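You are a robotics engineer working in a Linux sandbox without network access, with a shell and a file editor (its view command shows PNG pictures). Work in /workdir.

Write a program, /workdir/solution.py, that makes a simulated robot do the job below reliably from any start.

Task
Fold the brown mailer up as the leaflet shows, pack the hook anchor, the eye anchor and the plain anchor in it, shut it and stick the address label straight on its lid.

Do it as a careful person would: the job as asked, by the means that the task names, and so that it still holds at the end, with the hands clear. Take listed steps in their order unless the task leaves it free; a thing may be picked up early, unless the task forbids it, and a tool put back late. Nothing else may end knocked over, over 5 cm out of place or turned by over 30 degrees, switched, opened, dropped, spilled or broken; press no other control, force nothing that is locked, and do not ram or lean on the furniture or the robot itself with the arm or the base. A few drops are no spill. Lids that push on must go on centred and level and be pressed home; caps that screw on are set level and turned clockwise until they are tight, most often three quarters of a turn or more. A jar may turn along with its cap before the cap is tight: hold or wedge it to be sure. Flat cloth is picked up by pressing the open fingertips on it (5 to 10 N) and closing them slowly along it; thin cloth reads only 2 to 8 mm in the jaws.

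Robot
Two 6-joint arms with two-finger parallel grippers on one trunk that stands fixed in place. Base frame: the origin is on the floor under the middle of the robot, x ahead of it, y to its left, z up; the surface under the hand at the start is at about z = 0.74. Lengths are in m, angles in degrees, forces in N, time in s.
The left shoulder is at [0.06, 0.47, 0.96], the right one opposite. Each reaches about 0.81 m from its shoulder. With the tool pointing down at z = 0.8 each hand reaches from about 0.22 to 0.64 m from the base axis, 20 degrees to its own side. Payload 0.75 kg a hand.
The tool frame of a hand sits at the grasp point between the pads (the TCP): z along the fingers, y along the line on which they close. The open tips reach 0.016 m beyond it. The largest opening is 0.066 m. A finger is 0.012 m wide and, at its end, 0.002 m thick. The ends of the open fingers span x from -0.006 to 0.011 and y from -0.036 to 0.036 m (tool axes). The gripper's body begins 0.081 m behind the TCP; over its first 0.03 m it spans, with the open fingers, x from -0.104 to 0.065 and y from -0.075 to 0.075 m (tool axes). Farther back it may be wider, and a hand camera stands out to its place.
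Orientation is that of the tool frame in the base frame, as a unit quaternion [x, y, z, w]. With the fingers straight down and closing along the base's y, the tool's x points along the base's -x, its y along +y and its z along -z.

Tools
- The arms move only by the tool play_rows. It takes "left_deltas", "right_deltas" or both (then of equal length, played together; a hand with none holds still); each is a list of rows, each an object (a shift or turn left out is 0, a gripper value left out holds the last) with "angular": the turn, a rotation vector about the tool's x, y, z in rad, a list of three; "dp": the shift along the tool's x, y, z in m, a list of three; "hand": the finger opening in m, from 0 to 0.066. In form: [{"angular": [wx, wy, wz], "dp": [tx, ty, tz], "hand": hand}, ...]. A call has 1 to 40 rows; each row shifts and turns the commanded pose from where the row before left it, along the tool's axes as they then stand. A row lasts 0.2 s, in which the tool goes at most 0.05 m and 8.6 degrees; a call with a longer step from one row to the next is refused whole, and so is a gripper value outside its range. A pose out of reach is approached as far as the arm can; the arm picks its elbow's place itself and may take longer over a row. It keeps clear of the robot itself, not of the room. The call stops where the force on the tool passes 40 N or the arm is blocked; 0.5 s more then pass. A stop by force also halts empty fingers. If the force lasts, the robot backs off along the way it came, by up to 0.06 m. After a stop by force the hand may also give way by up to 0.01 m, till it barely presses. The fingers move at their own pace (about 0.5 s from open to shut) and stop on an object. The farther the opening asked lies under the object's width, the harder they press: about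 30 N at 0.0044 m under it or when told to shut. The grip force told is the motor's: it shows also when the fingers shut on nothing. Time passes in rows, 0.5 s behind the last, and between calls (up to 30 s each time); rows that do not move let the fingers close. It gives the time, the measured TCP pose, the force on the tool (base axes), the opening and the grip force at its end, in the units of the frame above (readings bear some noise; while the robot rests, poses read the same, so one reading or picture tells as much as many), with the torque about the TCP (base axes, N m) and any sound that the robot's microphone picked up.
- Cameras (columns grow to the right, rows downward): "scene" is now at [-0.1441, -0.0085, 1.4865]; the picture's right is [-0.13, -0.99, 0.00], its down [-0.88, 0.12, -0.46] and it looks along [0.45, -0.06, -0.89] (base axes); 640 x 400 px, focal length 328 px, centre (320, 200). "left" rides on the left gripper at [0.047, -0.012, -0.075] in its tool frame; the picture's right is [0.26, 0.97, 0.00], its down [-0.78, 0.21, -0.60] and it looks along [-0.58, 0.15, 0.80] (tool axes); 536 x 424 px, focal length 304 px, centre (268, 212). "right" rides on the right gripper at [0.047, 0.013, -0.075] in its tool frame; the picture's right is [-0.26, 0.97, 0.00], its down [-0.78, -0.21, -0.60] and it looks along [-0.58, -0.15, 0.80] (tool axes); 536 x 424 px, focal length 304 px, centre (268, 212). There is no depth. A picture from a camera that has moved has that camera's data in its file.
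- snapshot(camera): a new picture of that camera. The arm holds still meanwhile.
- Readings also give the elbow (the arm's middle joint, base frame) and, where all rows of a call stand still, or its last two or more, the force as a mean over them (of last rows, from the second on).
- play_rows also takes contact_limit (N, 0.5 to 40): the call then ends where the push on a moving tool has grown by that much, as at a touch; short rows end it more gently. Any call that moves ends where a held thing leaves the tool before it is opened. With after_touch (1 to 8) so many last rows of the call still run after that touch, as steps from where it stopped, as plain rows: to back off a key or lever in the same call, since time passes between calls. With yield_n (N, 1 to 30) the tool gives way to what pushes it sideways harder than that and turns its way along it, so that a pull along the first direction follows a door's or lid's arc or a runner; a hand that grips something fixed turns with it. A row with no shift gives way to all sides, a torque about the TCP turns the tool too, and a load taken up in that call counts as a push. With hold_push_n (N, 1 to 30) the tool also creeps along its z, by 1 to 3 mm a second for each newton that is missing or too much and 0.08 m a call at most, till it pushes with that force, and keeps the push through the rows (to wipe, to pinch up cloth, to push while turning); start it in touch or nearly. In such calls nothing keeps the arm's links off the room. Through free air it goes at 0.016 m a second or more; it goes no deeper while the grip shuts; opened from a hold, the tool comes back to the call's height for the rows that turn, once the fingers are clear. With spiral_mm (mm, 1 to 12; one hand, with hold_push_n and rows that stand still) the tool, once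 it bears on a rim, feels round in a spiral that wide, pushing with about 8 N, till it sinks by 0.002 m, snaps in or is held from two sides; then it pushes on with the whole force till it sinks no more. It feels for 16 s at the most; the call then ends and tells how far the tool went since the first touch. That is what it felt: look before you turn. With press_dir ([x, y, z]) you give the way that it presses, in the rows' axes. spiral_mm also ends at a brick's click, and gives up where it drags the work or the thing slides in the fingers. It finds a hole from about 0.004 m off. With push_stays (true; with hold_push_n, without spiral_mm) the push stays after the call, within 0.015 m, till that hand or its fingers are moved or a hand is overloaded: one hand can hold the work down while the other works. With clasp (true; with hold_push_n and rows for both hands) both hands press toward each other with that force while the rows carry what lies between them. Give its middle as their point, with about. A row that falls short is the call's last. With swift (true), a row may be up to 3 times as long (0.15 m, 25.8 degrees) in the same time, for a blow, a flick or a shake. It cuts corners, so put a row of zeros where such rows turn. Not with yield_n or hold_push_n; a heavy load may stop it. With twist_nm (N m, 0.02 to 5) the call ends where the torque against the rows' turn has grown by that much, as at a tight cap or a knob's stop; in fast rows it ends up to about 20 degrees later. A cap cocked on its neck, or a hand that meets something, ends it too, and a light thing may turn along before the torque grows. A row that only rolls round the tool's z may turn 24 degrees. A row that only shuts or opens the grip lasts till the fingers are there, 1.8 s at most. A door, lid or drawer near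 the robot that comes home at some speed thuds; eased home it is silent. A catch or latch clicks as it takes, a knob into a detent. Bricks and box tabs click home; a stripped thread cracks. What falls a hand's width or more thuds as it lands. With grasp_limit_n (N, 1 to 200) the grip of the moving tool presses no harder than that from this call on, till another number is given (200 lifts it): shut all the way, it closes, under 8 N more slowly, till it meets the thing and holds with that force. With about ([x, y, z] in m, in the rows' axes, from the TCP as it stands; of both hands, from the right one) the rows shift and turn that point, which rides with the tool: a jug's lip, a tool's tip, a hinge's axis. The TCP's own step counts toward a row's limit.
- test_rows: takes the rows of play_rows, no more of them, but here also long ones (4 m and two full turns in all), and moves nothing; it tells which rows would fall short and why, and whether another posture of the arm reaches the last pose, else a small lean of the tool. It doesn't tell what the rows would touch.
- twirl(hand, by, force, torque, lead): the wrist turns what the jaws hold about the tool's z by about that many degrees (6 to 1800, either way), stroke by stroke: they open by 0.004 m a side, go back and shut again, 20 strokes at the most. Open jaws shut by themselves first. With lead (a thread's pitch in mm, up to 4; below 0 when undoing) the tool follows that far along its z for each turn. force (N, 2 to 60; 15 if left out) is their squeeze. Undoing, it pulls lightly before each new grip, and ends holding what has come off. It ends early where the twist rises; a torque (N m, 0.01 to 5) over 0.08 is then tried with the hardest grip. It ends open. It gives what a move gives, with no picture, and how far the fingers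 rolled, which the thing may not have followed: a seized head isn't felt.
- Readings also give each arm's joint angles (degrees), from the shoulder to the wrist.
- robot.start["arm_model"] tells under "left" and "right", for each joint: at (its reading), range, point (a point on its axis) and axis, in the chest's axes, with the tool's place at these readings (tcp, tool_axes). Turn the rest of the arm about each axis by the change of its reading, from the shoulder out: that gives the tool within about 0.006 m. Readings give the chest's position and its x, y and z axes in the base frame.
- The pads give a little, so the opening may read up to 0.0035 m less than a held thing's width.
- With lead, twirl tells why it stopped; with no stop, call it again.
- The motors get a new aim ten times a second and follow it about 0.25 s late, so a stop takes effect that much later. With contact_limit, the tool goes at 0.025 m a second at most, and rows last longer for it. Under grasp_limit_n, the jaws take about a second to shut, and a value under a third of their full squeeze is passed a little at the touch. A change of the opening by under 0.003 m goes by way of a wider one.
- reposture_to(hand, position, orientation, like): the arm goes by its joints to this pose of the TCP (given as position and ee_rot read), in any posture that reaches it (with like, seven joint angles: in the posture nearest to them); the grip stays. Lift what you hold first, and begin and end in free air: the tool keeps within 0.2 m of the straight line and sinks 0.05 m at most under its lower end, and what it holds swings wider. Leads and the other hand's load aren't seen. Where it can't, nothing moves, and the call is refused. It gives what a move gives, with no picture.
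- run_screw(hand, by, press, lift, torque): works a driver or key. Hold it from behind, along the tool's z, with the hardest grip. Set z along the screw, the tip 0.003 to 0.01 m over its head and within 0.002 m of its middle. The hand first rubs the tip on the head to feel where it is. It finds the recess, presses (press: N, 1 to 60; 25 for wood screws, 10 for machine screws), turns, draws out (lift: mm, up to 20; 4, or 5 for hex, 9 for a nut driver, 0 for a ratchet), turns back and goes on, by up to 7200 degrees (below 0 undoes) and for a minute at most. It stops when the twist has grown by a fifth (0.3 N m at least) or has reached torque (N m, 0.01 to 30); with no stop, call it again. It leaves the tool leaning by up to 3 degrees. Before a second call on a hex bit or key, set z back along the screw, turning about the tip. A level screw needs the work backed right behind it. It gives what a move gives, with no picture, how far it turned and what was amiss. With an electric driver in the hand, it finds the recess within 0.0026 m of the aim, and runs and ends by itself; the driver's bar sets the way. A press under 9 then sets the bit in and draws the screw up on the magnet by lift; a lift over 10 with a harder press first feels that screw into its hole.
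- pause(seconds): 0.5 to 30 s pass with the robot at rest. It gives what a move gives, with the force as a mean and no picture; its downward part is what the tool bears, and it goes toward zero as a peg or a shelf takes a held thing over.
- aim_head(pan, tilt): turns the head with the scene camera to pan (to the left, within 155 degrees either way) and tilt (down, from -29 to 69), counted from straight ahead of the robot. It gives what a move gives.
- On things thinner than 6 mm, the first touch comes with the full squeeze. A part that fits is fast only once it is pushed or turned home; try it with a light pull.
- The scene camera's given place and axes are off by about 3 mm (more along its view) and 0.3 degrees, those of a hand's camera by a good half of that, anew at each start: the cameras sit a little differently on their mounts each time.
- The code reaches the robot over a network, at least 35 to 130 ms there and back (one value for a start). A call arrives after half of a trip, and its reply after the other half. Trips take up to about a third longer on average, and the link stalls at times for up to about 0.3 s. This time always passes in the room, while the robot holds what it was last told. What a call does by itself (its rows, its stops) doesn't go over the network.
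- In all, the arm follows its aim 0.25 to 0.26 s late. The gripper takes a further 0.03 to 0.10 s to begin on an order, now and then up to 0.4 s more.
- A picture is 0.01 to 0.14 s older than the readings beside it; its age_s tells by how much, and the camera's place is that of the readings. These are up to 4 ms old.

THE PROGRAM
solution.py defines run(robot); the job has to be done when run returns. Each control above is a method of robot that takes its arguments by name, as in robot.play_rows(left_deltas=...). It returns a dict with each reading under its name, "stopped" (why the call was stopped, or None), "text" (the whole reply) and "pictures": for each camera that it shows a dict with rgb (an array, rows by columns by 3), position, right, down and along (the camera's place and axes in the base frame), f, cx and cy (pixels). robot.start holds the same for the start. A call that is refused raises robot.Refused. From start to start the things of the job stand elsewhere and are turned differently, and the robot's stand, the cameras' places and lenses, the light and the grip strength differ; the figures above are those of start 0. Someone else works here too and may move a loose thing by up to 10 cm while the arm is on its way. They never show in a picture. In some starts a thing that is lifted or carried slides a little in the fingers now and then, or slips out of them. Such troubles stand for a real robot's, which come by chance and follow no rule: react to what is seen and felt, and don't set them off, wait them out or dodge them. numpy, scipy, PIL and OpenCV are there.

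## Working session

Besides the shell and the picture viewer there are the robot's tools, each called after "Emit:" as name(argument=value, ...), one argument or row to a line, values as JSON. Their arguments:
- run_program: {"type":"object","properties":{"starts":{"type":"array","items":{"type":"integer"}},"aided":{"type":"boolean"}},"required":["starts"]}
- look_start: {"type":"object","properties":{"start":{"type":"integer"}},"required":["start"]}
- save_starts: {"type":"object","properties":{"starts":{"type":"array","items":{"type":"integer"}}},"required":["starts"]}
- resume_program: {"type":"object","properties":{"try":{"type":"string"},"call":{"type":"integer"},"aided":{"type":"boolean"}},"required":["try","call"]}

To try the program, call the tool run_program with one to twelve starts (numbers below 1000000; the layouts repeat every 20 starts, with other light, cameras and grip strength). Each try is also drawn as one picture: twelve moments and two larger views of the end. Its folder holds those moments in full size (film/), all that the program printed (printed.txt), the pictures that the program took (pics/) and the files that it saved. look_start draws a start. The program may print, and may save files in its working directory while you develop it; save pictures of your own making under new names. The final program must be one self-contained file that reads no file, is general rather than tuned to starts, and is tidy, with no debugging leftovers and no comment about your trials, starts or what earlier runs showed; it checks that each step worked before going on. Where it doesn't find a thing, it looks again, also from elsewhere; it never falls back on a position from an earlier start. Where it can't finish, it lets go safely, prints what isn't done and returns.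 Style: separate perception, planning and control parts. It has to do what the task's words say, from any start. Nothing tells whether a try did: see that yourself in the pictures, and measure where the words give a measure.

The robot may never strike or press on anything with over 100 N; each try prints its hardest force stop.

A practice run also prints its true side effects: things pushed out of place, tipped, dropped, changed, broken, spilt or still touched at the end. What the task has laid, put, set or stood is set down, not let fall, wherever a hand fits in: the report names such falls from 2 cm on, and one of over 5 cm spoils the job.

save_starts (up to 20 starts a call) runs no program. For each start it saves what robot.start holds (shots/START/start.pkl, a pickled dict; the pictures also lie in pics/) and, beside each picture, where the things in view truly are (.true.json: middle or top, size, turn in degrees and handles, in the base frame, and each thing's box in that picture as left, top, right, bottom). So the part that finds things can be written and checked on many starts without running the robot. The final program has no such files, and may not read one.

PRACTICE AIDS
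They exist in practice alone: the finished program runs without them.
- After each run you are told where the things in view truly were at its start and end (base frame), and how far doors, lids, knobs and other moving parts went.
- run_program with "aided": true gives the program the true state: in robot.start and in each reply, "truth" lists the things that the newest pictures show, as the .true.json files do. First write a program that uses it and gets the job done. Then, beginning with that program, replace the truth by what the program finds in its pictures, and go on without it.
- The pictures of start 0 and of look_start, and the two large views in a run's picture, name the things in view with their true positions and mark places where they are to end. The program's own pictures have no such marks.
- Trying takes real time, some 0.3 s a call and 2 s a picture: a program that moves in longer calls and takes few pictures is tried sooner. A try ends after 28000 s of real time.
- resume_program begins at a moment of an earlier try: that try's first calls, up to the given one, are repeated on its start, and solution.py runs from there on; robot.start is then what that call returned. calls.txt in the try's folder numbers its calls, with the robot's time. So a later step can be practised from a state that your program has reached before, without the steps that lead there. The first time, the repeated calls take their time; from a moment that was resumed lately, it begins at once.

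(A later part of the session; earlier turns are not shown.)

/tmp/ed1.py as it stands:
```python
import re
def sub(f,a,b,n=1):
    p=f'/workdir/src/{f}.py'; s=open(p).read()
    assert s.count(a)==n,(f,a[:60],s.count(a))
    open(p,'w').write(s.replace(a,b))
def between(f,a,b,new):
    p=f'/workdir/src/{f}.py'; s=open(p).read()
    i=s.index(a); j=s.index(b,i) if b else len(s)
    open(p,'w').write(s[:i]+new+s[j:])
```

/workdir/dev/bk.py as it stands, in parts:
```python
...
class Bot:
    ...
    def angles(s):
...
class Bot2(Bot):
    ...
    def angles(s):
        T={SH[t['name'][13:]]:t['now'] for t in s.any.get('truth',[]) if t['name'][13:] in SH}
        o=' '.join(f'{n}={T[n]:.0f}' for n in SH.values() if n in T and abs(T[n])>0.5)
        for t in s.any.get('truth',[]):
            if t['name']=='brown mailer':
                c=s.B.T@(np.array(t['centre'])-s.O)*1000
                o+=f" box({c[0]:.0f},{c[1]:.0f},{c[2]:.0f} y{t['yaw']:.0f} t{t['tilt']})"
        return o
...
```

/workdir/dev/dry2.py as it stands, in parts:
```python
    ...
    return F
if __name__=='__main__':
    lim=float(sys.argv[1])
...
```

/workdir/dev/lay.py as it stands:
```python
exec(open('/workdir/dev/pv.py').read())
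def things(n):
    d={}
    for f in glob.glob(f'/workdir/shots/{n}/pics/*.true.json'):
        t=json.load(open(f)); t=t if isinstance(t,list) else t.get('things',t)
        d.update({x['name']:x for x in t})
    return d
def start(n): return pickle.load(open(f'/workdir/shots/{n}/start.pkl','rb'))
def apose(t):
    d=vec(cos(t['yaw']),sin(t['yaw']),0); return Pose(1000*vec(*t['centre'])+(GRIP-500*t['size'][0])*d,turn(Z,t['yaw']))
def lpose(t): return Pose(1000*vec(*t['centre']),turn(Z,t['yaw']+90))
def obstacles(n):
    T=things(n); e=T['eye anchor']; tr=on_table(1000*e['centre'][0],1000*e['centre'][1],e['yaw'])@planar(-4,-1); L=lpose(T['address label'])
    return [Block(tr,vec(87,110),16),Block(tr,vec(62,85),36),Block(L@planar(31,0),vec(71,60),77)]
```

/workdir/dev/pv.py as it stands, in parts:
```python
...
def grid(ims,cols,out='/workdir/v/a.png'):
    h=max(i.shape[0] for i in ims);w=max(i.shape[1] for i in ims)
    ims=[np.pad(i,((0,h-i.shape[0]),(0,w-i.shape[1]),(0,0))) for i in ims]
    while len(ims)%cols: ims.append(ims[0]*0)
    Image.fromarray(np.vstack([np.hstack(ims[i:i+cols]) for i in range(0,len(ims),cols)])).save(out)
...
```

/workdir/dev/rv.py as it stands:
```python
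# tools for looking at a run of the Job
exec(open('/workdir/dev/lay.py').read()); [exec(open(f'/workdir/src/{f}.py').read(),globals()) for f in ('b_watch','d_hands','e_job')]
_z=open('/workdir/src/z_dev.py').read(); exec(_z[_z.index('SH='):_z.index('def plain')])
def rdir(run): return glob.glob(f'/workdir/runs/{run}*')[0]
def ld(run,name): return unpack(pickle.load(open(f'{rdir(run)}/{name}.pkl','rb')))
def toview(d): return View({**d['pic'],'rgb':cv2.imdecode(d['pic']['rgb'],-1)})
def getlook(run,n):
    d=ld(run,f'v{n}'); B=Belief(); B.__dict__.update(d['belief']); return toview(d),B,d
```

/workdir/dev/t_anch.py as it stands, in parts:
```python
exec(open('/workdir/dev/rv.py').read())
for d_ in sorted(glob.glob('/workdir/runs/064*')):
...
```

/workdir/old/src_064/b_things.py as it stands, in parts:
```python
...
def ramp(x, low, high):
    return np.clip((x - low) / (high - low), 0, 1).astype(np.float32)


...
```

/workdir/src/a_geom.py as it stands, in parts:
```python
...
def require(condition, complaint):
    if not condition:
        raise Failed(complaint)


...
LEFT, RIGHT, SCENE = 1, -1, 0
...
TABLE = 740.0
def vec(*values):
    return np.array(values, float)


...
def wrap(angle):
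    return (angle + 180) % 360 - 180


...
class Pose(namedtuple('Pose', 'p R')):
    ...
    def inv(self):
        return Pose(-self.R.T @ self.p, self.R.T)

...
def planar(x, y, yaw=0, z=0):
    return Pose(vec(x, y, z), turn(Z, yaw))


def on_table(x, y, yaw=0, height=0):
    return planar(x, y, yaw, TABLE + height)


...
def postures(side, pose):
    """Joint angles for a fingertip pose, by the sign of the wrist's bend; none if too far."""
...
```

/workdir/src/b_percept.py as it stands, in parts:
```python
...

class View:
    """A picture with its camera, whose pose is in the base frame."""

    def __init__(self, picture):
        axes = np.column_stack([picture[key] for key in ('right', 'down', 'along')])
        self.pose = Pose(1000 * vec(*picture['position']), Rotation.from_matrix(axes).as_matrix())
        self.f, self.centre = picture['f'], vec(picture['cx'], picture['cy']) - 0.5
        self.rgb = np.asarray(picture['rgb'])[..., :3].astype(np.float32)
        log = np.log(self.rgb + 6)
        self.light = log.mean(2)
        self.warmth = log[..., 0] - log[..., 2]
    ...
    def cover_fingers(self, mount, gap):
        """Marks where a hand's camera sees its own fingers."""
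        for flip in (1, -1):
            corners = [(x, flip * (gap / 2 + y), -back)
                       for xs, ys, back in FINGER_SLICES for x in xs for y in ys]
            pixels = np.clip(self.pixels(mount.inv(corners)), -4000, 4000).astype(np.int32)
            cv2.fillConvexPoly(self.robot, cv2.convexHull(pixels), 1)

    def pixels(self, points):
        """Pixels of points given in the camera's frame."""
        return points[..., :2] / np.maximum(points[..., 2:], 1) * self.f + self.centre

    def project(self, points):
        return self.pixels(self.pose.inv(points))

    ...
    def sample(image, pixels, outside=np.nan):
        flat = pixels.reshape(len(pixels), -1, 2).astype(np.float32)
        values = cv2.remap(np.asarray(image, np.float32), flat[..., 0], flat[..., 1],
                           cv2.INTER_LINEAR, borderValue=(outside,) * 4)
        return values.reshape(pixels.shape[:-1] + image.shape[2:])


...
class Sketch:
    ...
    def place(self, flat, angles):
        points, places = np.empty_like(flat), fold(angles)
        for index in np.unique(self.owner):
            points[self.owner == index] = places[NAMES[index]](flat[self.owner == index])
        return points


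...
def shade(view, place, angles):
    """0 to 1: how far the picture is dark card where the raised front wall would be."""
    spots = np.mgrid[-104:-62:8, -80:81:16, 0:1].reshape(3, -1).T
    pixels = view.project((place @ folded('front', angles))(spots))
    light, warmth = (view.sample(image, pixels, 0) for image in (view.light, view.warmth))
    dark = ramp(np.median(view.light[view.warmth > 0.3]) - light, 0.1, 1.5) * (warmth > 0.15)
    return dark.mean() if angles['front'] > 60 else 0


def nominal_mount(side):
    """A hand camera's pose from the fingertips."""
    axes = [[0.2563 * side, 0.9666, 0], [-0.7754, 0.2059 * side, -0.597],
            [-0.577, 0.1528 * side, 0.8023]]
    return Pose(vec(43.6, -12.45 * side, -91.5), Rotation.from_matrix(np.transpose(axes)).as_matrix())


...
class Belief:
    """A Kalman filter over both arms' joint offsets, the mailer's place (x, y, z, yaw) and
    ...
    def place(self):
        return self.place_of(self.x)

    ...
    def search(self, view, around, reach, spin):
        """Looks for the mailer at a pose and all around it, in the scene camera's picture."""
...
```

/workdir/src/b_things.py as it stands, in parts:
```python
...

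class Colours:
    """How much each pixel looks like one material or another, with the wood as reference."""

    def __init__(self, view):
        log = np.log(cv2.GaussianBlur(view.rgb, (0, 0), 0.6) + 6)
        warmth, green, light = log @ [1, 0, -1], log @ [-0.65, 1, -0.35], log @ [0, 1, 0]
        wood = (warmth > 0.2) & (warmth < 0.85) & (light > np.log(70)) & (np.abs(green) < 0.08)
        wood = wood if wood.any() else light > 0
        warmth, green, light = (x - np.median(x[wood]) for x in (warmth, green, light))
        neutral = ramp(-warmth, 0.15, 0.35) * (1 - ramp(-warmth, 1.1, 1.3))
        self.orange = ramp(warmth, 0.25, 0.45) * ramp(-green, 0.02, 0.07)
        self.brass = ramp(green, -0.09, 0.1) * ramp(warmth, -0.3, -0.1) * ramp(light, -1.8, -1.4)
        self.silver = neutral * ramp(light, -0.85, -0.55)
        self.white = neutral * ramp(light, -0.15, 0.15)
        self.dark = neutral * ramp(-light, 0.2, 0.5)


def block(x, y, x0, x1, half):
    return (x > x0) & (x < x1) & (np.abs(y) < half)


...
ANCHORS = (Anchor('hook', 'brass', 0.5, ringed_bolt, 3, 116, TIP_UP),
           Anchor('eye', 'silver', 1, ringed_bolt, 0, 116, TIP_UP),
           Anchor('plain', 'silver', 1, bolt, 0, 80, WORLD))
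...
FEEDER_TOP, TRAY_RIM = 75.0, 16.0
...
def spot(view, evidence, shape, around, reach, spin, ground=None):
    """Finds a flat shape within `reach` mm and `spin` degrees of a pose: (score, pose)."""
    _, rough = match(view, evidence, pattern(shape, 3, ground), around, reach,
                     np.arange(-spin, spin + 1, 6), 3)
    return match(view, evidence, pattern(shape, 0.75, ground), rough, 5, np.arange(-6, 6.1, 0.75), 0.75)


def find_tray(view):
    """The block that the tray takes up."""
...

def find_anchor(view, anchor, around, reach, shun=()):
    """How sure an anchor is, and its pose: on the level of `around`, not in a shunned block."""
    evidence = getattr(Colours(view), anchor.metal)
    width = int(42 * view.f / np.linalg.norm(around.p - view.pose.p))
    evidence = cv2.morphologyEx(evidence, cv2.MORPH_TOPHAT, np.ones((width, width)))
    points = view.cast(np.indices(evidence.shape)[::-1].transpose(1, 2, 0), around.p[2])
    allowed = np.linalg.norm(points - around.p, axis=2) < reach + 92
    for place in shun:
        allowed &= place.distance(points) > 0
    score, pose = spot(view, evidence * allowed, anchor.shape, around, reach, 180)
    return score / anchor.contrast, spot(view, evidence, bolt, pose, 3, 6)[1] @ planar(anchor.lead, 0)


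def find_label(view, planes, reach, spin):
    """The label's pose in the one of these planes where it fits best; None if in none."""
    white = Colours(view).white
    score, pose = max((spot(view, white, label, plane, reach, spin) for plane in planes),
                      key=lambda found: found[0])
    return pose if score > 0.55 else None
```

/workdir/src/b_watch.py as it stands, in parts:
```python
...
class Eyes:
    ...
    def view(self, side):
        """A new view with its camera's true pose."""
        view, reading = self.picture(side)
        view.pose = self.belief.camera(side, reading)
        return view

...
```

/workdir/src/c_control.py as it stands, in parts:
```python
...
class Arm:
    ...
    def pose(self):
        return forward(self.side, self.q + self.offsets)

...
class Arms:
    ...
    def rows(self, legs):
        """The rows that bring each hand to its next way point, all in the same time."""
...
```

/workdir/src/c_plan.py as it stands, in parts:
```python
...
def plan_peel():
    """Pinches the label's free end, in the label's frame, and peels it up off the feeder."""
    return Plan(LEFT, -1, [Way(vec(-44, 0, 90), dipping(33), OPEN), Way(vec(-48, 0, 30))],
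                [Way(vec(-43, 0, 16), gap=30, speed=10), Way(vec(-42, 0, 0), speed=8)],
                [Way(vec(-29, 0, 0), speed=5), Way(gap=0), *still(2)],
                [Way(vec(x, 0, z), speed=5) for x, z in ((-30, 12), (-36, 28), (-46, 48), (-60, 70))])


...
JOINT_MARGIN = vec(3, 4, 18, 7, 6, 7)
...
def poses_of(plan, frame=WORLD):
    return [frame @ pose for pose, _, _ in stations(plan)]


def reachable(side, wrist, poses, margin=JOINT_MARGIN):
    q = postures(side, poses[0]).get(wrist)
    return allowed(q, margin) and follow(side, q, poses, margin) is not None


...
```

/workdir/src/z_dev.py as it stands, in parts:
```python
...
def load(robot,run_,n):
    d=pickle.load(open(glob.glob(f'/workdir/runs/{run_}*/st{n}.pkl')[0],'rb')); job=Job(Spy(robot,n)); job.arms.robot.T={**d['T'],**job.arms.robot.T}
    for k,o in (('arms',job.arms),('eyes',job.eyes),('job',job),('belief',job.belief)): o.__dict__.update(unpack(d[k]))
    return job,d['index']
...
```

View /workdir/v/a.png

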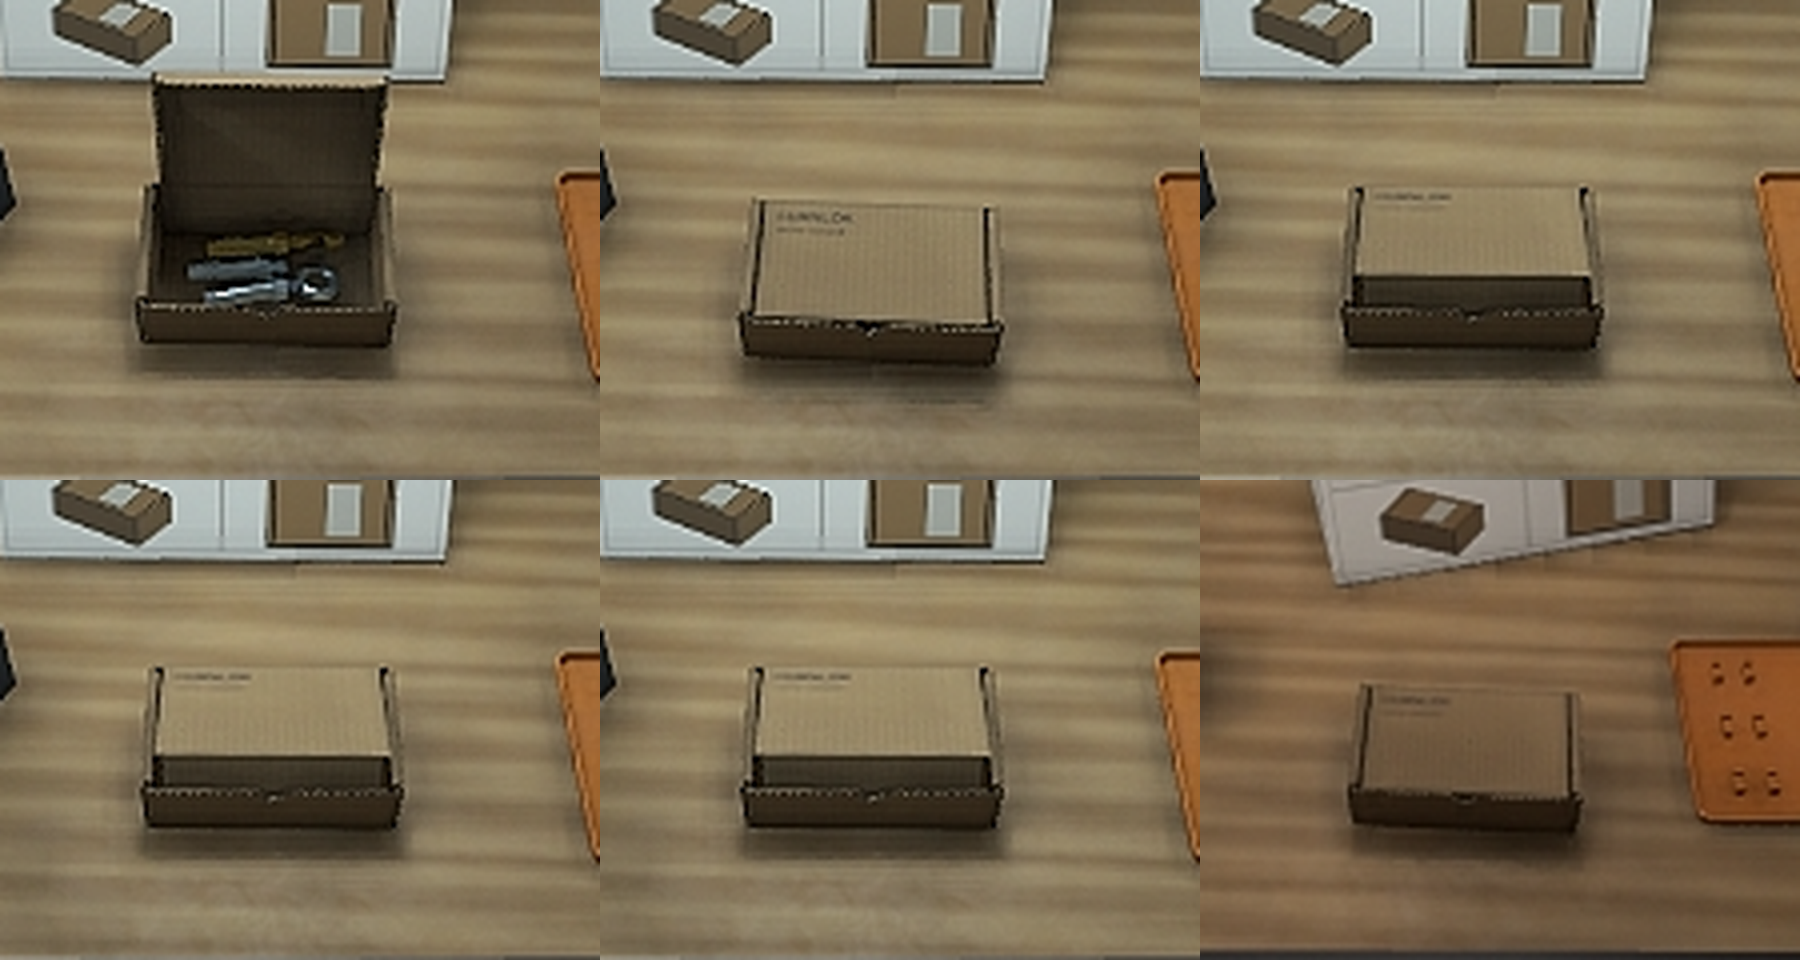

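```bash
cd /workdir; cat dev/pv.py | head -30; cat > dev/t_peel.py <<'EOF'
exec(open('/workdir/dev/rv.py').read())
for n in range(20):
    L=lpose(things(n)['address label']); o=f'{n} {L.p[:2].round()} {wrap(L.yaw):.0f} '
    ps=poses_of(plan_peel(),L)
    for i in (0,4,len(ps)-1):
        q=postures(LEFT,ps[i]).get(-1); o+=f' {None if q is None else q.round().astype(int)}'
    print(o,reachable(LEFT,-1,ps,0*JOINT_MARGIN),reachable(LEFT,-1,ps))
EOF
python3 dev/t_peel.py; cat > dev/t_203.py <<'EOF'
exec(open('/workdir/dev/rv.py').read())
from PIL import Image
def pic(f):
    j=json.load(open(f.replace('.png','.json'))); j['rgb']=np.array(Image.open(f).convert('RGB')); return j
if __name__=='__main__' and len(sys.argv)>1:
  for f in sys.argv[1:]:
    v=View(pic(f)); B=Belief(); c=Colours(v)
    print(f,find_tray(v),spot(v,c.white-c.dark,label,on_table(420,0,0,FEEDER_TOP),450,180,feeder_top)[0],B.search(v,on_table(370,-20),180,180),B.place.p)
    cv2.imwrite('v/a.png',np.vstack([np.hstack([c.orange,c.white]),np.hstack([c.dark,c.brass])])*255)
EOF
python3 dev/t_203.py runs/065_start203/pics/003_scene.png
```

```text
import sys,pickle,time,glob,json
from PIL import Image
for f in ('a_geom','b_percept','b_things','c_plan','c_control'): exec(open(f'/workdir/src/{f}.py').read())
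np.set_printoptions(precision=1,suppress=True,linewidth=200)
DQ18={LEFT:vec(-0.06,-0.24,0.36,1.01,-0.74,3.28),RIGHT:vec(0.38,0.39,-0.31,-1.88,0.39,1.56)}
def draw(view,seen,angles,sc=1,panels=NAMES):
    im=cv2.resize(view.rgb.astype(np.uint8),None,fx=sc,fy=sc,interpolation=cv2.INTER_CUBIC)
    P=Probes(view,seen,angles,4,panels)
    if P.count:
        s=P.scores(np.zeros(P.count))
        for o,k in zip(P.origin,s):
            if np.isfinite(k): cv2.circle(im,tuple(np.round((o+.5)*sc-.5).astype(int)),1,(0,255,0) if k>.3 else (255,0,0),-1)
    return im
def grid(ims,cols,out='/workdir/v/a.png'):
    h=max(i.shape[0] for i in ims);w=max(i.shape[1] for i in ims)
    ims=[np.pad(i,((0,h-i.shape[0]),(0,w-i.shape[1]),(0,0))) for i in ims]
    while len(ims)%cols: ims.append(ims[0]*0)
    Image.fromarray(np.vstack([np.hstack(ims[i:i+cols]) for i in range(0,len(ims),cols)])).save(out)
def tbox(truth):
    for t in truth:
        if t['name']=='brown mailer': return on_table(1000*t['centre'][0],1000*t['centre'][1],t['yaw']+90)
SH={'front wall':'front','back wall':'back','lid':'lid','tuck flap':'flap','left front ear':('ear',-1,1),'right front ear':('ear',-1,-1),'left back ear':('ear',1,1),'right back ear':('ear',1,-1),'left outer wall':('outer',1),'right outer wall':('outer',-1),'left wall top':('top',1),'right wall top':('top',-1),'left inner wall':('inner',1),'right inner wall':('inner',-1),'left lid wing':('wing',1),'right lid wing':('wing',-1)}
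def unpack(x):
    if isinstance(x,tuple) and len(x)==3 and isinstance(x[0],str) and x[0]=='POSE': return Pose(x[1],x[2])
    if isinstance(x,dict): return {k:unpack(v) for k,v in x.items()}
    return x
def shot(name):
    r,n=name.split('/'); d=pickle.load(open(glob.glob(f'/workdir/runs/{r}_*/{n}.pkl')[0],'rb'))
    v=View(d['pic']); B=Belief(); o=unpack(d['bel']); n_=len(o['x']); B.x[:n_]=o['x']; B.P[:n_,:n_]=o['P']; B.mount=o['mount']; T=d['T']
    B.angles={v_:T['brown mailer '+k]['now'] for k,v_ in SH.items() if 'brown mailer '+k in T}
0 [513. 257.] 8  [ 46  13 123  92 -43  34] [ 44  29 122  75 -44  56] [ 49  15 126  89 -44  41] True True
1 [419. 263.] -5  [ 54  -2 145  80 -40  45] [ 51  20 145  55 -47  75] [ 57   1 148  76 -43  53] True True
2 [463. 268.] -2  [ 47   3 139  78 -37  43] [ 45  22 138  55 -44  70] [ 50   5 142  74 -40  51] True True
3 [383. 292.] 0  [ 61  -7 151  89 -47  45] [ 57  18 151  64 -51  78] [ 65  -3 153  87 -49  54] True True
4 [406. 279.] 2  [ 58  -2 145  90 -47  44] [ 55  20 145  67 -50  73] [ 62   1 147  88 -49  52] True True
5 [382. 304.] -12  [ 48 -15 159  66 -33  50] [ 45  16 159  35 -53  87] [ 52 -12 163  61 -38  60] True False
6 [434. 255.] 25  [ 61  15 119 113 -65  38] [ 59  30 120 103 -59  54] [ 64  18 120 113 -65  43] True True
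7 [490. 299.] -28  [ 15   0 143 -31 -22 112] [ 16  21 141 -16 -40  96] [ 14   2 147 -26 -27 106] True True
8 [437. 296.] -24  [ 25  -9 153   1 -21  89] [ 25  18 151   1 -46  90] [ 25  -6 157   1 -28  89] True True
9 [469. 300.] 4  [ 45   2 139  82 -40  43] [ 42  22 138  59 -45  70] [ 47   5 142  78 -42  50] True True
10 [428. 286.] -19  [ 34  -9 153  34 -24  67] [ 33  18 152  17 -47  86] [ 36  -6 157  29 -30  74] True True
11 [494. 303.] 5  [ 41   5 135  81 -38  41] [ 39  24 134  59 -43  67] [ 44   7 138  77 -40  49] True True
12 [512. 290.] -6  [ 34   5 136  60 -27  49] [ 32  24 134  37 -38  74] [ 35   6 140  54 -31  57] True True
13 [460. 323.] -27  [ 12  -6 150 -34 -23 113] [ 13  19 148 -17 -45  95] [ 10  -4 154 -29 -29 107] True True
14 [436. 296.] -33  [ 14  -8 152 -40 -25 117] [ 16  18 150 -20 -46  95] [ 13  -5 156 -35 -31 110] True True
15 [394. 270.] 2  [ 62  -2 145  93 -49  44] [ 59  20 145  71 -51  72] [ 66   2 147  91 -51  51] True True
16 [395. 322.] -8  [ 45 -14 158  66 -34  50] [ 42  16 158  36 -52  86] [ 49 -11 162  62 -39  60] True False
17 [414. 286.] -13  [ 44  -9 153  58 -30  53] [ 42  18 152  33 -48  83] [ 46  -6 157  53 -35  62] True True
18 [493. 302.] 31  [ 50  18 115 110 -62  35] [ 47  32 115 101 -57  50] [ 52  20 116 110 -62  40] True True
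19 [430. 260.] -1  [ 54   1 141  85 -43  43] [ 52  21 140  63 -47  71] [ 57   4 144  82 -45  51] True True
runs/065_start203/pics/003_scene.png Block(pose=Pose(p=array([ 519.6, -349.9,  740. ]), R=array([[ 0.2, -1. ,  0. ],
       [ 1. ,  0.2,  0. ],
       [ 0. ,  0. ,  1. ]])), half=array([103.8, 123.4]), top=16.0) 0.7567477822303772 True [ 289.9 -122.5  740.1][ WARN:0@9.785] global loadsave.cpp:1063 imwrite_ Unsupported depth image for selected encoder is fallbacked to CV_8U.
```

```bash
cd /workdir; cat > dev/t_col.py <<'EOF'
exec(open('/workdir/dev/t_203.py').read().split("if __name__")[0])
for d in sorted(glob.glob('/workdir/runs/065*'))+sorted(glob.glob('/workdir/runs/064*')):
    f=sorted(glob.glob(d+'/pics/*_scene.png'))[1]; v=View(pic(f)); n=int(d[-3:])%20; T=things(n)
    log=np.log(cv2.GaussianBlur(v.rgb,(0,0),.6)+6); W,G,L=log@[1,0,-1],log@[-.65,1,-.35],log@[0,1,0]
    def at(p,r=1):
        x,y=np.round(v.project(p)).astype(int); return [np.median(a[y-r:y+r+1,x-r:x+r+1]) for a in (W,G,L)]
    Lp=lpose(T['address label']); t=T['orange sample tray']; tp=on_table(1000*t['centre'][0],1000*t['centre'][1],t['yaw'],4)
    wood=(W>.2)&(W<.85)&(L>np.log(70))&(np.abs(G)<.08); ref=vec(*[np.median(a[wood]) for a in (W,G,L)])
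    pts=np.array([vec(x,y,TABLE) for x in range(220,600,20) for y in range(-200,201,20)]); tab=np.median([at(p,0) for p in pts],0)
    c=Colours(v); sc=spot(v,c.white-c.dark,label,on_table(420,0,0,FEEDER_TOP),450,180,feeder_top)[0]
    np.set_printoptions(precision=2)
    print(d[-3:],'ref',ref,'table',tab,'label',at(Lp(vec(0,-18,0)))-tab,'feeder',at(Lp(vec(70,0,0)))-tab,'tray',at(tp(vec(70,0,0)))-tab,f'{sc:.2f}')
EOF
OMP_NUM_THREADS=1 python3 dev/t_col.py
```

```text
200 ref [0.49 0.02 4.96] table [0.4  0.02 5.02] label [-0.41 -0.02  0.42] feeder [-0.57  0.04 -0.45] tray [ 0.68 -0.08 -0.26] 1.45
202 ref [ 0.42 -0.    4.79] table [0.32 0.   4.94] label [-0.32 -0.    0.57] feeder [-0.58  0.04 -0.51] tray [ 0.49 -0.11 -0.3 ] 1.36
203 ref [ 0.31 -0.06  4.8 ] table [ 0.71 -0.08  4.66] label [-0.46  0.03  0.62] feeder [-0.6   0.05 -0.46] tray [ 0.63 -0.08 -0.26] 0.76
204 ref [ 0.47 -0.01  4.87] table [ 0.39 -0.01  4.98] label [-0.4   0.01  0.49] feeder [-0.57  0.03 -0.5 ] tray [ 0.49 -0.09 -0.27] 1.51Traceback (most recent call last):
  File "/workdir/dev/t_col.py", line 7, in <module>
    Lp=lpose(T['address label']); t=T['orange sample tray']; tp=on_table(1000*t['centre'][0],1000*t['centre'][1],t['yaw'],4)
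                                    ~^^^^^^^^^^^^^^^^^^^^^^
KeyError: 'orange sample tray'
```

Emit:
save_starts(
  starts=[300,301,302,303,304,305,306,307,308,309,310,311,312,313,314,315,316,317,318,319],
)

```text
shots/300: start.pkl, pics/000_scene.true.json, pics/000_right.true.json, pics/000_left.true.json
shots/301: start.pkl, pics/000_scene.true.json, pics/000_right.true.json, pics/000_left.true.json
shots/302: start.pkl, pics/000_scene.true.json, pics/000_right.true.json, pics/000_left.true.json
shots/303: start.pkl, pics/000_scene.true.json, pics/000_right.true.json, pics/000_left.true.json
shots/304: start.pkl, pics/000_scene.true.json, pics/000_right.true.json, pics/000_left.true.json
shots/305: start.pkl, pics/000_scene.true.json, pics/000_right.true.json, pics/000_left.true.json
shots/306: start.pkl, pics/000_scene.true.json, pics/000_right.true.json, pics/000_left.true.json
shots/307: start.pkl, pics/000_scene.true.json, pics/000_right.true.json, pics/000_left.true.json
shots/308: start.pkl, pics/000_scene.true.json, pics/000_right.true.json, pics/000_left.true.json
shots/309: start.pkl, pics/000_scene.true.json, pics/000_right.true.json, pics/000_left.true.json
shots/310: start.pkl, pics/000_scene.true.json, pics/000_right.true.json, pics/000_left.true.json
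shots/311: start.pkl, pics/000_scene.true.json, pics/000_right.true.json, pics/000_left.true.json
shots/312: start.pkl, pics/000_scene.true.json, pics/000_right.true.json, pics/000_left.true.json
shots/313: start.pkl, pics/000_scene.true.json, pics/000_right.true.json, pics/000_left.true.json
shots/314: start.pkl, pics/000_scene.true.json, pics/000_right.true.json, pics/000_left.true.json
shots/315: start.pkl, pics/000_scene.true.json, pics/000_right.true.json, pics/000_left.true.json
shots/316: start.pkl, pics/000_scene.true.json, pics/000_right.true.json, pics/000_left.true.json
shots/317: start.pkl, pics/000_scene.true.json, pics/000_right.true.json, pics/000_left.true.json
shots/318: start.pkl, pics/000_scene.true.json, pics/000_right.true.json, pics/000_left.true.json
shots/319: start.pkl, pics/000_scene.true.json, pics/000_right.true.json, pics/000_left.true.json
```

Emit:
save_starts(
  starts=[320,321,322,323,324,325,326,327,328,329,330,331,332,333,334,335,336,337,338,203],
)

```text
shots/320: start.pkl, pics/000_scene.true.json, pics/000_right.true.json, pics/000_left.true.json
shots/321: start.pkl, pics/000_scene.true.json, pics/000_right.true.json, pics/000_left.true.json
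shots/322: start.pkl, pics/000_scene.true.json, pics/000_right.true.json, pics/000_left.true.json
shots/323: start.pkl, pics/000_scene.true.json, pics/000_right.true.json, pics/000_left.true.json
shots/324: start.pkl, pics/000_scene.true.json, pics/000_right.true.json, pics/000_left.true.json
shots/325: start.pkl, pics/000_scene.true.json, pics/000_right.true.json, pics/000_left.true.json
shots/326: start.pkl, pics/000_scene.true.json, pics/000_right.true.json, pics/000_left.true.json
shots/327: start.pkl, pics/000_scene.true.json, pics/000_right.true.json, pics/000_left.true.json
shots/328: start.pkl, pics/000_scene.true.json, pics/000_right.true.json, pics/000_left.true.json
shots/329: start.pkl, pics/000_scene.true.json, pics/000_right.true.json, pics/000_left.true.json
shots/330: start.pkl, pics/000_scene.true.json, pics/000_right.true.json, pics/000_left.true.json
shots/331: start.pkl, pics/000_scene.true.json, pics/000_right.true.json, pics/000_left.true.json
shots/332: start.pkl, pics/000_scene.true.json, pics/000_right.true.json, pics/000_left.true.json
shots/333: start.pkl, pics/000_scene.true.json, pics/000_right.true.json, pics/000_left.true.json
shots/334: start.pkl, pics/000_scene.true.json, pics/000_right.true.json, pics/000_left.true.json
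shots/335: start.pkl, pics/000_scene.true.json, pics/000_right.true.json, pics/000_left.true.json
shots/336: start.pkl, pics/000_scene.true.json, pics/000_right.true.json, pics/000_left.true.json
shots/337: start.pkl, pics/000_scene.true.json, pics/000_right.true.json, pics/000_left.true.json
shots/338: start.pkl, pics/000_scene.true.json, pics/000_right.true.json, pics/000_left.true.json
shots/203: start.pkl, pics/000_scene.true.json, pics/000_right.true.json, pics/000_left.true.json
```

```bash
cd /workdir; cat > dev/t_col.py <<'EOF'
exec(open('/workdir/dev/t_203.py').read().split("if __name__")[0])
G_=np.mgrid[210:621:15,-450:451:15,TABLE:TABLE+1].reshape(3,-1).T
ims=[]; rows=[]
for n in [*range(300,339),203,*range(20)]:
    s=start(n); o=[]
    for cam in ('scene','left','right'):
        v=View(s['pictures'][cam]); log=np.log(cv2.GaussianBlur(v.rgb,(0,0),.6)+6); px=v.project(G_); free=v.sample(v.robot,px,1)<.5
        m=np.median(v.sample(log,px)[free],0); o+=[m@[1,0,-1],m@[-.65,1,-.35],m[1]]
        if cam=='scene': ims.append(cv2.resize(v.rgb[40:260,120:520].astype(np.uint8),None,fx=.5,fy=.5,interpolation=cv2.INTER_AREA))
    rows.append([n]+o)
R=np.array(rows); np.set_printoptions(precision=2)
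print(np.percentile(R[:,1:],[0,5,25,50,75,95,100],axis=0)); print(R[np.argsort(R[:,1])][[0,1,2,-3,-2,-1]])
grid([ims[i] for i in np.argsort(R[:,1])[[*range(12),*range(-12,0)]]],6)
EOF
OMP_NUM_THREADS=1 python3 dev/t_col.py
```

```text
[[ 0.21 -0.09  4.66   nan   nan   nan   nan   nan   nan]
 [ 0.31 -0.05  4.67   nan   nan   nan   nan   nan   nan]
 [ 0.36 -0.03  4.78   nan   nan   nan   nan   nan   nan]
 [ 0.41 -0.01  4.84   nan   nan   nan   nan   nan   nan]
 [ 0.47 -0.    4.92   nan   nan   nan   nan   nan   nan]
 [ 0.53  0.02  5.1    nan   nan   nan   nan   nan   nan]
 [ 0.78  0.04  5.11   nan   nan   nan   nan   nan   nan]]
[[336.     0.21   0.02   4.84    nan    nan    nan    nan    nan    nan]
 [310.     0.25   0.04   4.82    nan    nan    nan    nan    nan    nan]
 [ 12.     0.3   -0.01   4.83    nan    nan    nan   0.48  -0.08   4.59]
 [318.     0.6   -0.06   4.79    nan    nan    nan   0.74  -0.09   4.75]
 [316.     0.6   -0.04   4.75    nan    nan    nan    nan    nan    nan]
 [203.     0.78  -0.09   4.66    nan    nan    nan    nan    nan    nan]]
```

View /workdir/v/a.png

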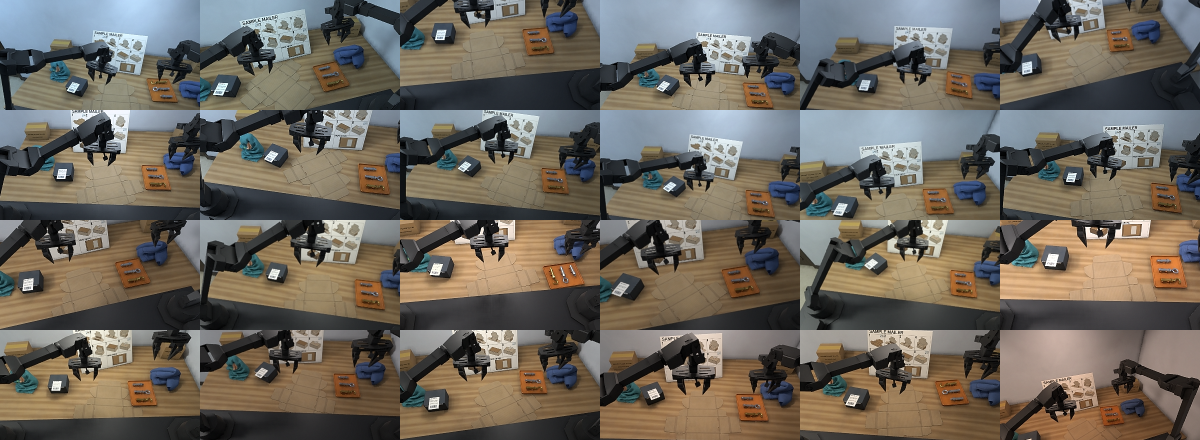

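```bash
cd /workdir; cat > /tmp/e.py <<'EOF'
exec(open('/tmp/ed1.py').read())
between('b_things','''        log = np.log(cv2.GaussianBlur(view.rgb''','        neutral =','''        warmth, green, light = view.against_wood()
''')
sub('b_percept','''    def pixels(self, points):
        """Pixels of points given''','''    def against_wood(self):
        """How much warmer, greener and lighter than the table each pixel is."""
        log = np.log(cv2.GaussianBlur(self.rgb, (0, 0), 0.6) + 6)
        pixels = self.project(TABLE_SPOTS)
        shown = self.sample(self.robot, pixels, 1) == 0
        require(shown.any(), 'the table is not in view')
        return [x - np.median(self.sample(x, pixels)[shown])
                for x in (log @ [1, 0, -1], log @ [-0.65, 1, -0.35], log @ [0, 1, 0])]

    def pixels(self, points):
        """Pixels of points given''')
sub('b_percept','''

class View:''','''TABLE_SPOTS = np.mgrid[210:621:10, -450:451:10, TABLE:TABLE + 1].reshape(3, -1).T


class View:''')
between('b_percept','    light, warmth = (view.sample(image, pixels, 0)','\n\ndef nominal_mount','''    warmth, _, light = (view.sample(image, pixels, 0) for image in view.against_wood())
    return np.mean(ramp(-light, 0.1, 1.5) * (warmth > -0.25)) if angles['front'] > 60 else 0
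''')
EOF
python3 /tmp/e.py; cat > dev/t_col2.py <<'EOF'
exec(open('/workdir/dev/t_203.py').read().split("if __name__")[0])
New=Colours; s=open('/workdir/old/src_064/b_things.py').read(); exec(s[s.index('class Colours'):s.index('def block')]); Old=Colours
def both(f):
    out=[]
    for C in (Old,New): globals()['Colours']=C; out.append(f())
    return out
np.set_printoptions(precision=2)
if sys.argv[1]=='runs':
  res={}
  for d_ in sorted(glob.glob('/workdir/runs/064*')):
    run=d_.split('/')[-1]
    for f in sorted(glob.glob(d_+'/f[0-9]*.pkl')):
        d=ld(run,f.split('/')[-1][:-4]); v=toview(d); v.pose=d['pose']; a=list(d['args']); hand=v.rgb.shape[1]!=640
        if hand: v.cover_fingers(nominal_mount(RIGHT if not (d['kind']=='find_label' and a[1]==30) else LEFT),66)
        if d['kind']=='find_anchor':
            a[0]=next(x for x in ANCHORS if x.name==a[0][0]); r=both(lambda:find_anchor(v,*a)); key=(a[0].name,a[2])
        elif d['kind']=='find_label':
            r=both(lambda:spot(v,Colours(v).white,label,a[0][0],*a[1:])); key=('label',a[1])
        else: continue
        e=r[0][1].inv@r[1][1]; res.setdefault(key,[]).append([r[0][0],r[1][0],np.linalg.norm(e.p),abs(e.yaw),*v.against_wood()[2][:1,0]*0])
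  for k,x in sorted(res.items()): x=np.array(x); print(k,len(x),'min',x.min(0)[:2],'med',np.median(x,0)[:4],'max',x.max(0)[:4])
else:
  for n in [336,310,318,316,203,*range(300,310),*range(320,330)]:
    s=start(n); v=View(s['pictures']['scene']); T=things(n)
    def f():
        c=Colours(v); t=find_tray(v); o=[spot(v,c.white-c.dark,label,on_table(420,0,0,FEEDER_TOP),450,180,feeder_top)[0]]
        if t: o+=[*np.sort(t.half),*[find_anchor(v,a,t.pose@planar(0,0,0,TRAY_RIM),100)[0] for a in ANCHORS]]
        return np.array(o)
    print(n,*both(f),flush=True)
EOF
export OMP_NUM_THREADS=1; python3 dev/t_col2.py runs > /tmp/c0.txt 2>&1 & python3 dev/t_col2.py shots; wait; cat /tmp/c0.txt
```

```text
336 [  1.41  87.73 109.72   0.58   0.64   0.68] [  1.49  87.75 110.51   0.58   0.6    0.65]
310 [  1.52  87.53 109.79   0.75   0.62   0.72] [  1.55  87.72 109.93   0.76   0.61   0.71]
318 [  1.66  88.59 132.27   0.8    0.52   0.59] [  1.76  88.59 132.15   0.8    0.53   0.59]
316 [  1.61  88.22 110.4    0.64   0.68   0.74] [  1.57  87.93 110.35   0.64   0.69   0.74]
203 [  0.76  94.   127.68   0.62   0.17   0.19] [  1.67  86.93 110.89   0.6    0.37   0.54]
300 [  1.76  88.31 109.87   0.78   0.58   0.66] [  1.77  88.31 109.87   0.78   0.58   0.67]
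301 [  1.49  88.12 109.49   0.81   0.62   0.73] [  1.61  88.12 109.66   0.81   0.61   0.72]
302 [  1.51  87.98 110.44   0.82   0.57   0.69] [  1.76  88.65 109.83   0.82   0.56   0.68]
303 [  1.56  86.15 106.65   0.74   0.5    0.6 ] [  1.73  86.15 106.65   0.74   0.5    0.6 ]
304 [  1.41  87.83 110.6    0.66   0.6    0.67] [  1.68  87.83 110.79   0.66   0.58   0.66]
305 [  1.49  86.65 110.97   0.62   0.69   0.74] [  1.7   86.65 110.97   0.64   0.67   0.72]
306 [  1.49  87.84 111.13   0.69   0.56   0.65] [  1.53  88.37 111.37   0.69   0.55   0.64]
307 [  1.42  86.56 109.13   0.81   0.57   0.67] [  1.51  86.56 109.13   0.8    0.56   0.66]
308 [  1.44  86.83 109.74   0.72   0.61   0.73] [  1.52  87.34 110.13   0.73   0.59   0.7 ]
309 [  1.64  86.83 110.13   0.74   0.52   0.59] [  1.74  86.83 110.13   0.74   0.53   0.62]
320 [  1.46  88.42 111.36   0.68   0.55   0.6 ] [  1.62  88.48 111.81   0.68   0.54   0.65]
321 [  1.64  87.11 110.18   0.66   0.56   0.62] [  1.62  87.67 109.69   0.66   0.56   0.61]
322 [  1.62  86.86 109.1    0.79   0.57   0.7 ] [  1.71  87.22 109.1    0.8    0.56   0.69]
323 [  1.48  87.14 111.18   0.56   0.37   0.6 ] [  1.77  87.11 111.48   0.56   0.36   0.58]
324 [  1.51  87.86 109.94   0.68   0.52   0.63] [  1.64  88.3  110.39   0.68   0.51   0.62]
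325 [  1.47  86.29 109.15   0.9    0.74   0.78] [  1.49  86.24 109.31   0.9    0.74   0.78]
326 [  1.5   86.77 109.06   0.66   0.45   0.59] [  1.52  87.04 108.83   0.66   0.43   0.59]
327 [  1.66  87.41 109.57   0.56   0.51   0.6 ] [  1.66  87.3  109.5    0.56   0.51   0.6 ]
328 [  1.44  88.04 110.29   0.72   0.5    0.63] [  1.61  88.03 110.53   0.72   0.48   0.65]
329 [  1.49  86.2  108.73   0.86   0.59   0.67] [  1.6   86.42 108.73   0.86   0.58   0.66]
('eye', 45) 12 min [ 0.8 -inf] med [0.84 0.5  6.05 0.75] max [0.89 0.89 9.62 1.5 ]
('eye', 70) 12 min [0.85 0.85] med [0.87 0.87 0.   0.  ] max [0.88 0.88 0.   0.  ]
('eye', 100) 12 min [0.42 0.41] med [0.6 0.6 0.  0. ] max [0.73 0.72 0.75 0.75]
('hook', 45) 12 min [1.26 -inf] med [1.46 -inf 4.27 1.13] max [ 1.55  1.55 10.72 15.  ]
('hook', 70) 12 min [0.66 0.66] med [0.7  0.69 0.   0.  ] max [0.94 0.89 0.75 0.  ]
('hook', 100) 12 min [0.51 0.51] med [0.68 0.68 0.   0.  ] max [0.84 0.84 0.75 0.75]
('label', 20) 7 min [0.67 0.67] med [0.77 0.77 0.   0.  ] max [0.82 0.83 0.75 0.  ]
('label', 30) 7 min [0.83 0.  ] med [ 0.89  0.02 38.49 12.  ] max [ 0.94  0.22 45.63 27.  ]
('label', 60) 21 min [0.83 0.81] med [0.91 0.9  0.   0.  ] max [0.95 0.95 0.76 0.75]
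('plain', 45) 12 min [0.77 -inf] med [ 0.84  0.52 68.89  1.5 ] max [ 0.89  0.88 73.21  9.75]
('plain', 70) 11 min [0.76 0.81] med [0.86 0.86 0.01 0.  ] max [0.87 0.87 0.75 0.75]
('plain', 100) 12 min [0.49 0.47] med [0.66 0.65 0.   0.  ] max [0.76 0.75 0.75 0.75]
```

```bash
cd /workdir; ls; wc -l src/*.py; cat mk.sh; cat /tmp/ed1.py
```

```text
__pycache__
dev
mk.sh
mont.py
old
pics
pr.sh
runs
shots
solution.py
src
start0
v
   318 src/a_geom.py
   504 src/b_percept.py
   129 src/b_things.py
    91 src/b_watch.py
   227 src/c_control.py
   625 src/c_plan.py
   105 src/d_hands.py
   473 src/e_job.py
   178 src/z_dev.py
  2650 total
#!/bin/bash
# usage: mk.sh "RESUME" "UNTIL"   |   mk.sh final
cd /workdir
cat src/a_geom.py src/b_percept.py src/b_things.py src/b_watch.py src/c_plan.py src/c_control.py src/d_hands.py src/e_job.py > solution.py
if [ "$1" != final ]; then cat src/z_dev.py >> solution.py; echo "RESUME=${1:-None}; UNTIL=${2:-None}; $3" >> solution.py; fi
python3 -m py_compile solution.py && wc -l solution.py
import re
def sub(f,a,b,n=1):
    p=f'/workdir/src/{f}.py'; s=open(p).read()
    assert s.count(a)==n,(f,a[:60],s.count(a))
    open(p,'w').write(s.replace(a,b))
def between(f,a,b,new):
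    p=f'/workdir/src/{f}.py'; s=open(p).read()
    i=s.index(a); j=s.index(b,i) if b else len(s)
    open(p,'w').write(s[:i]+new+s[j:])
```

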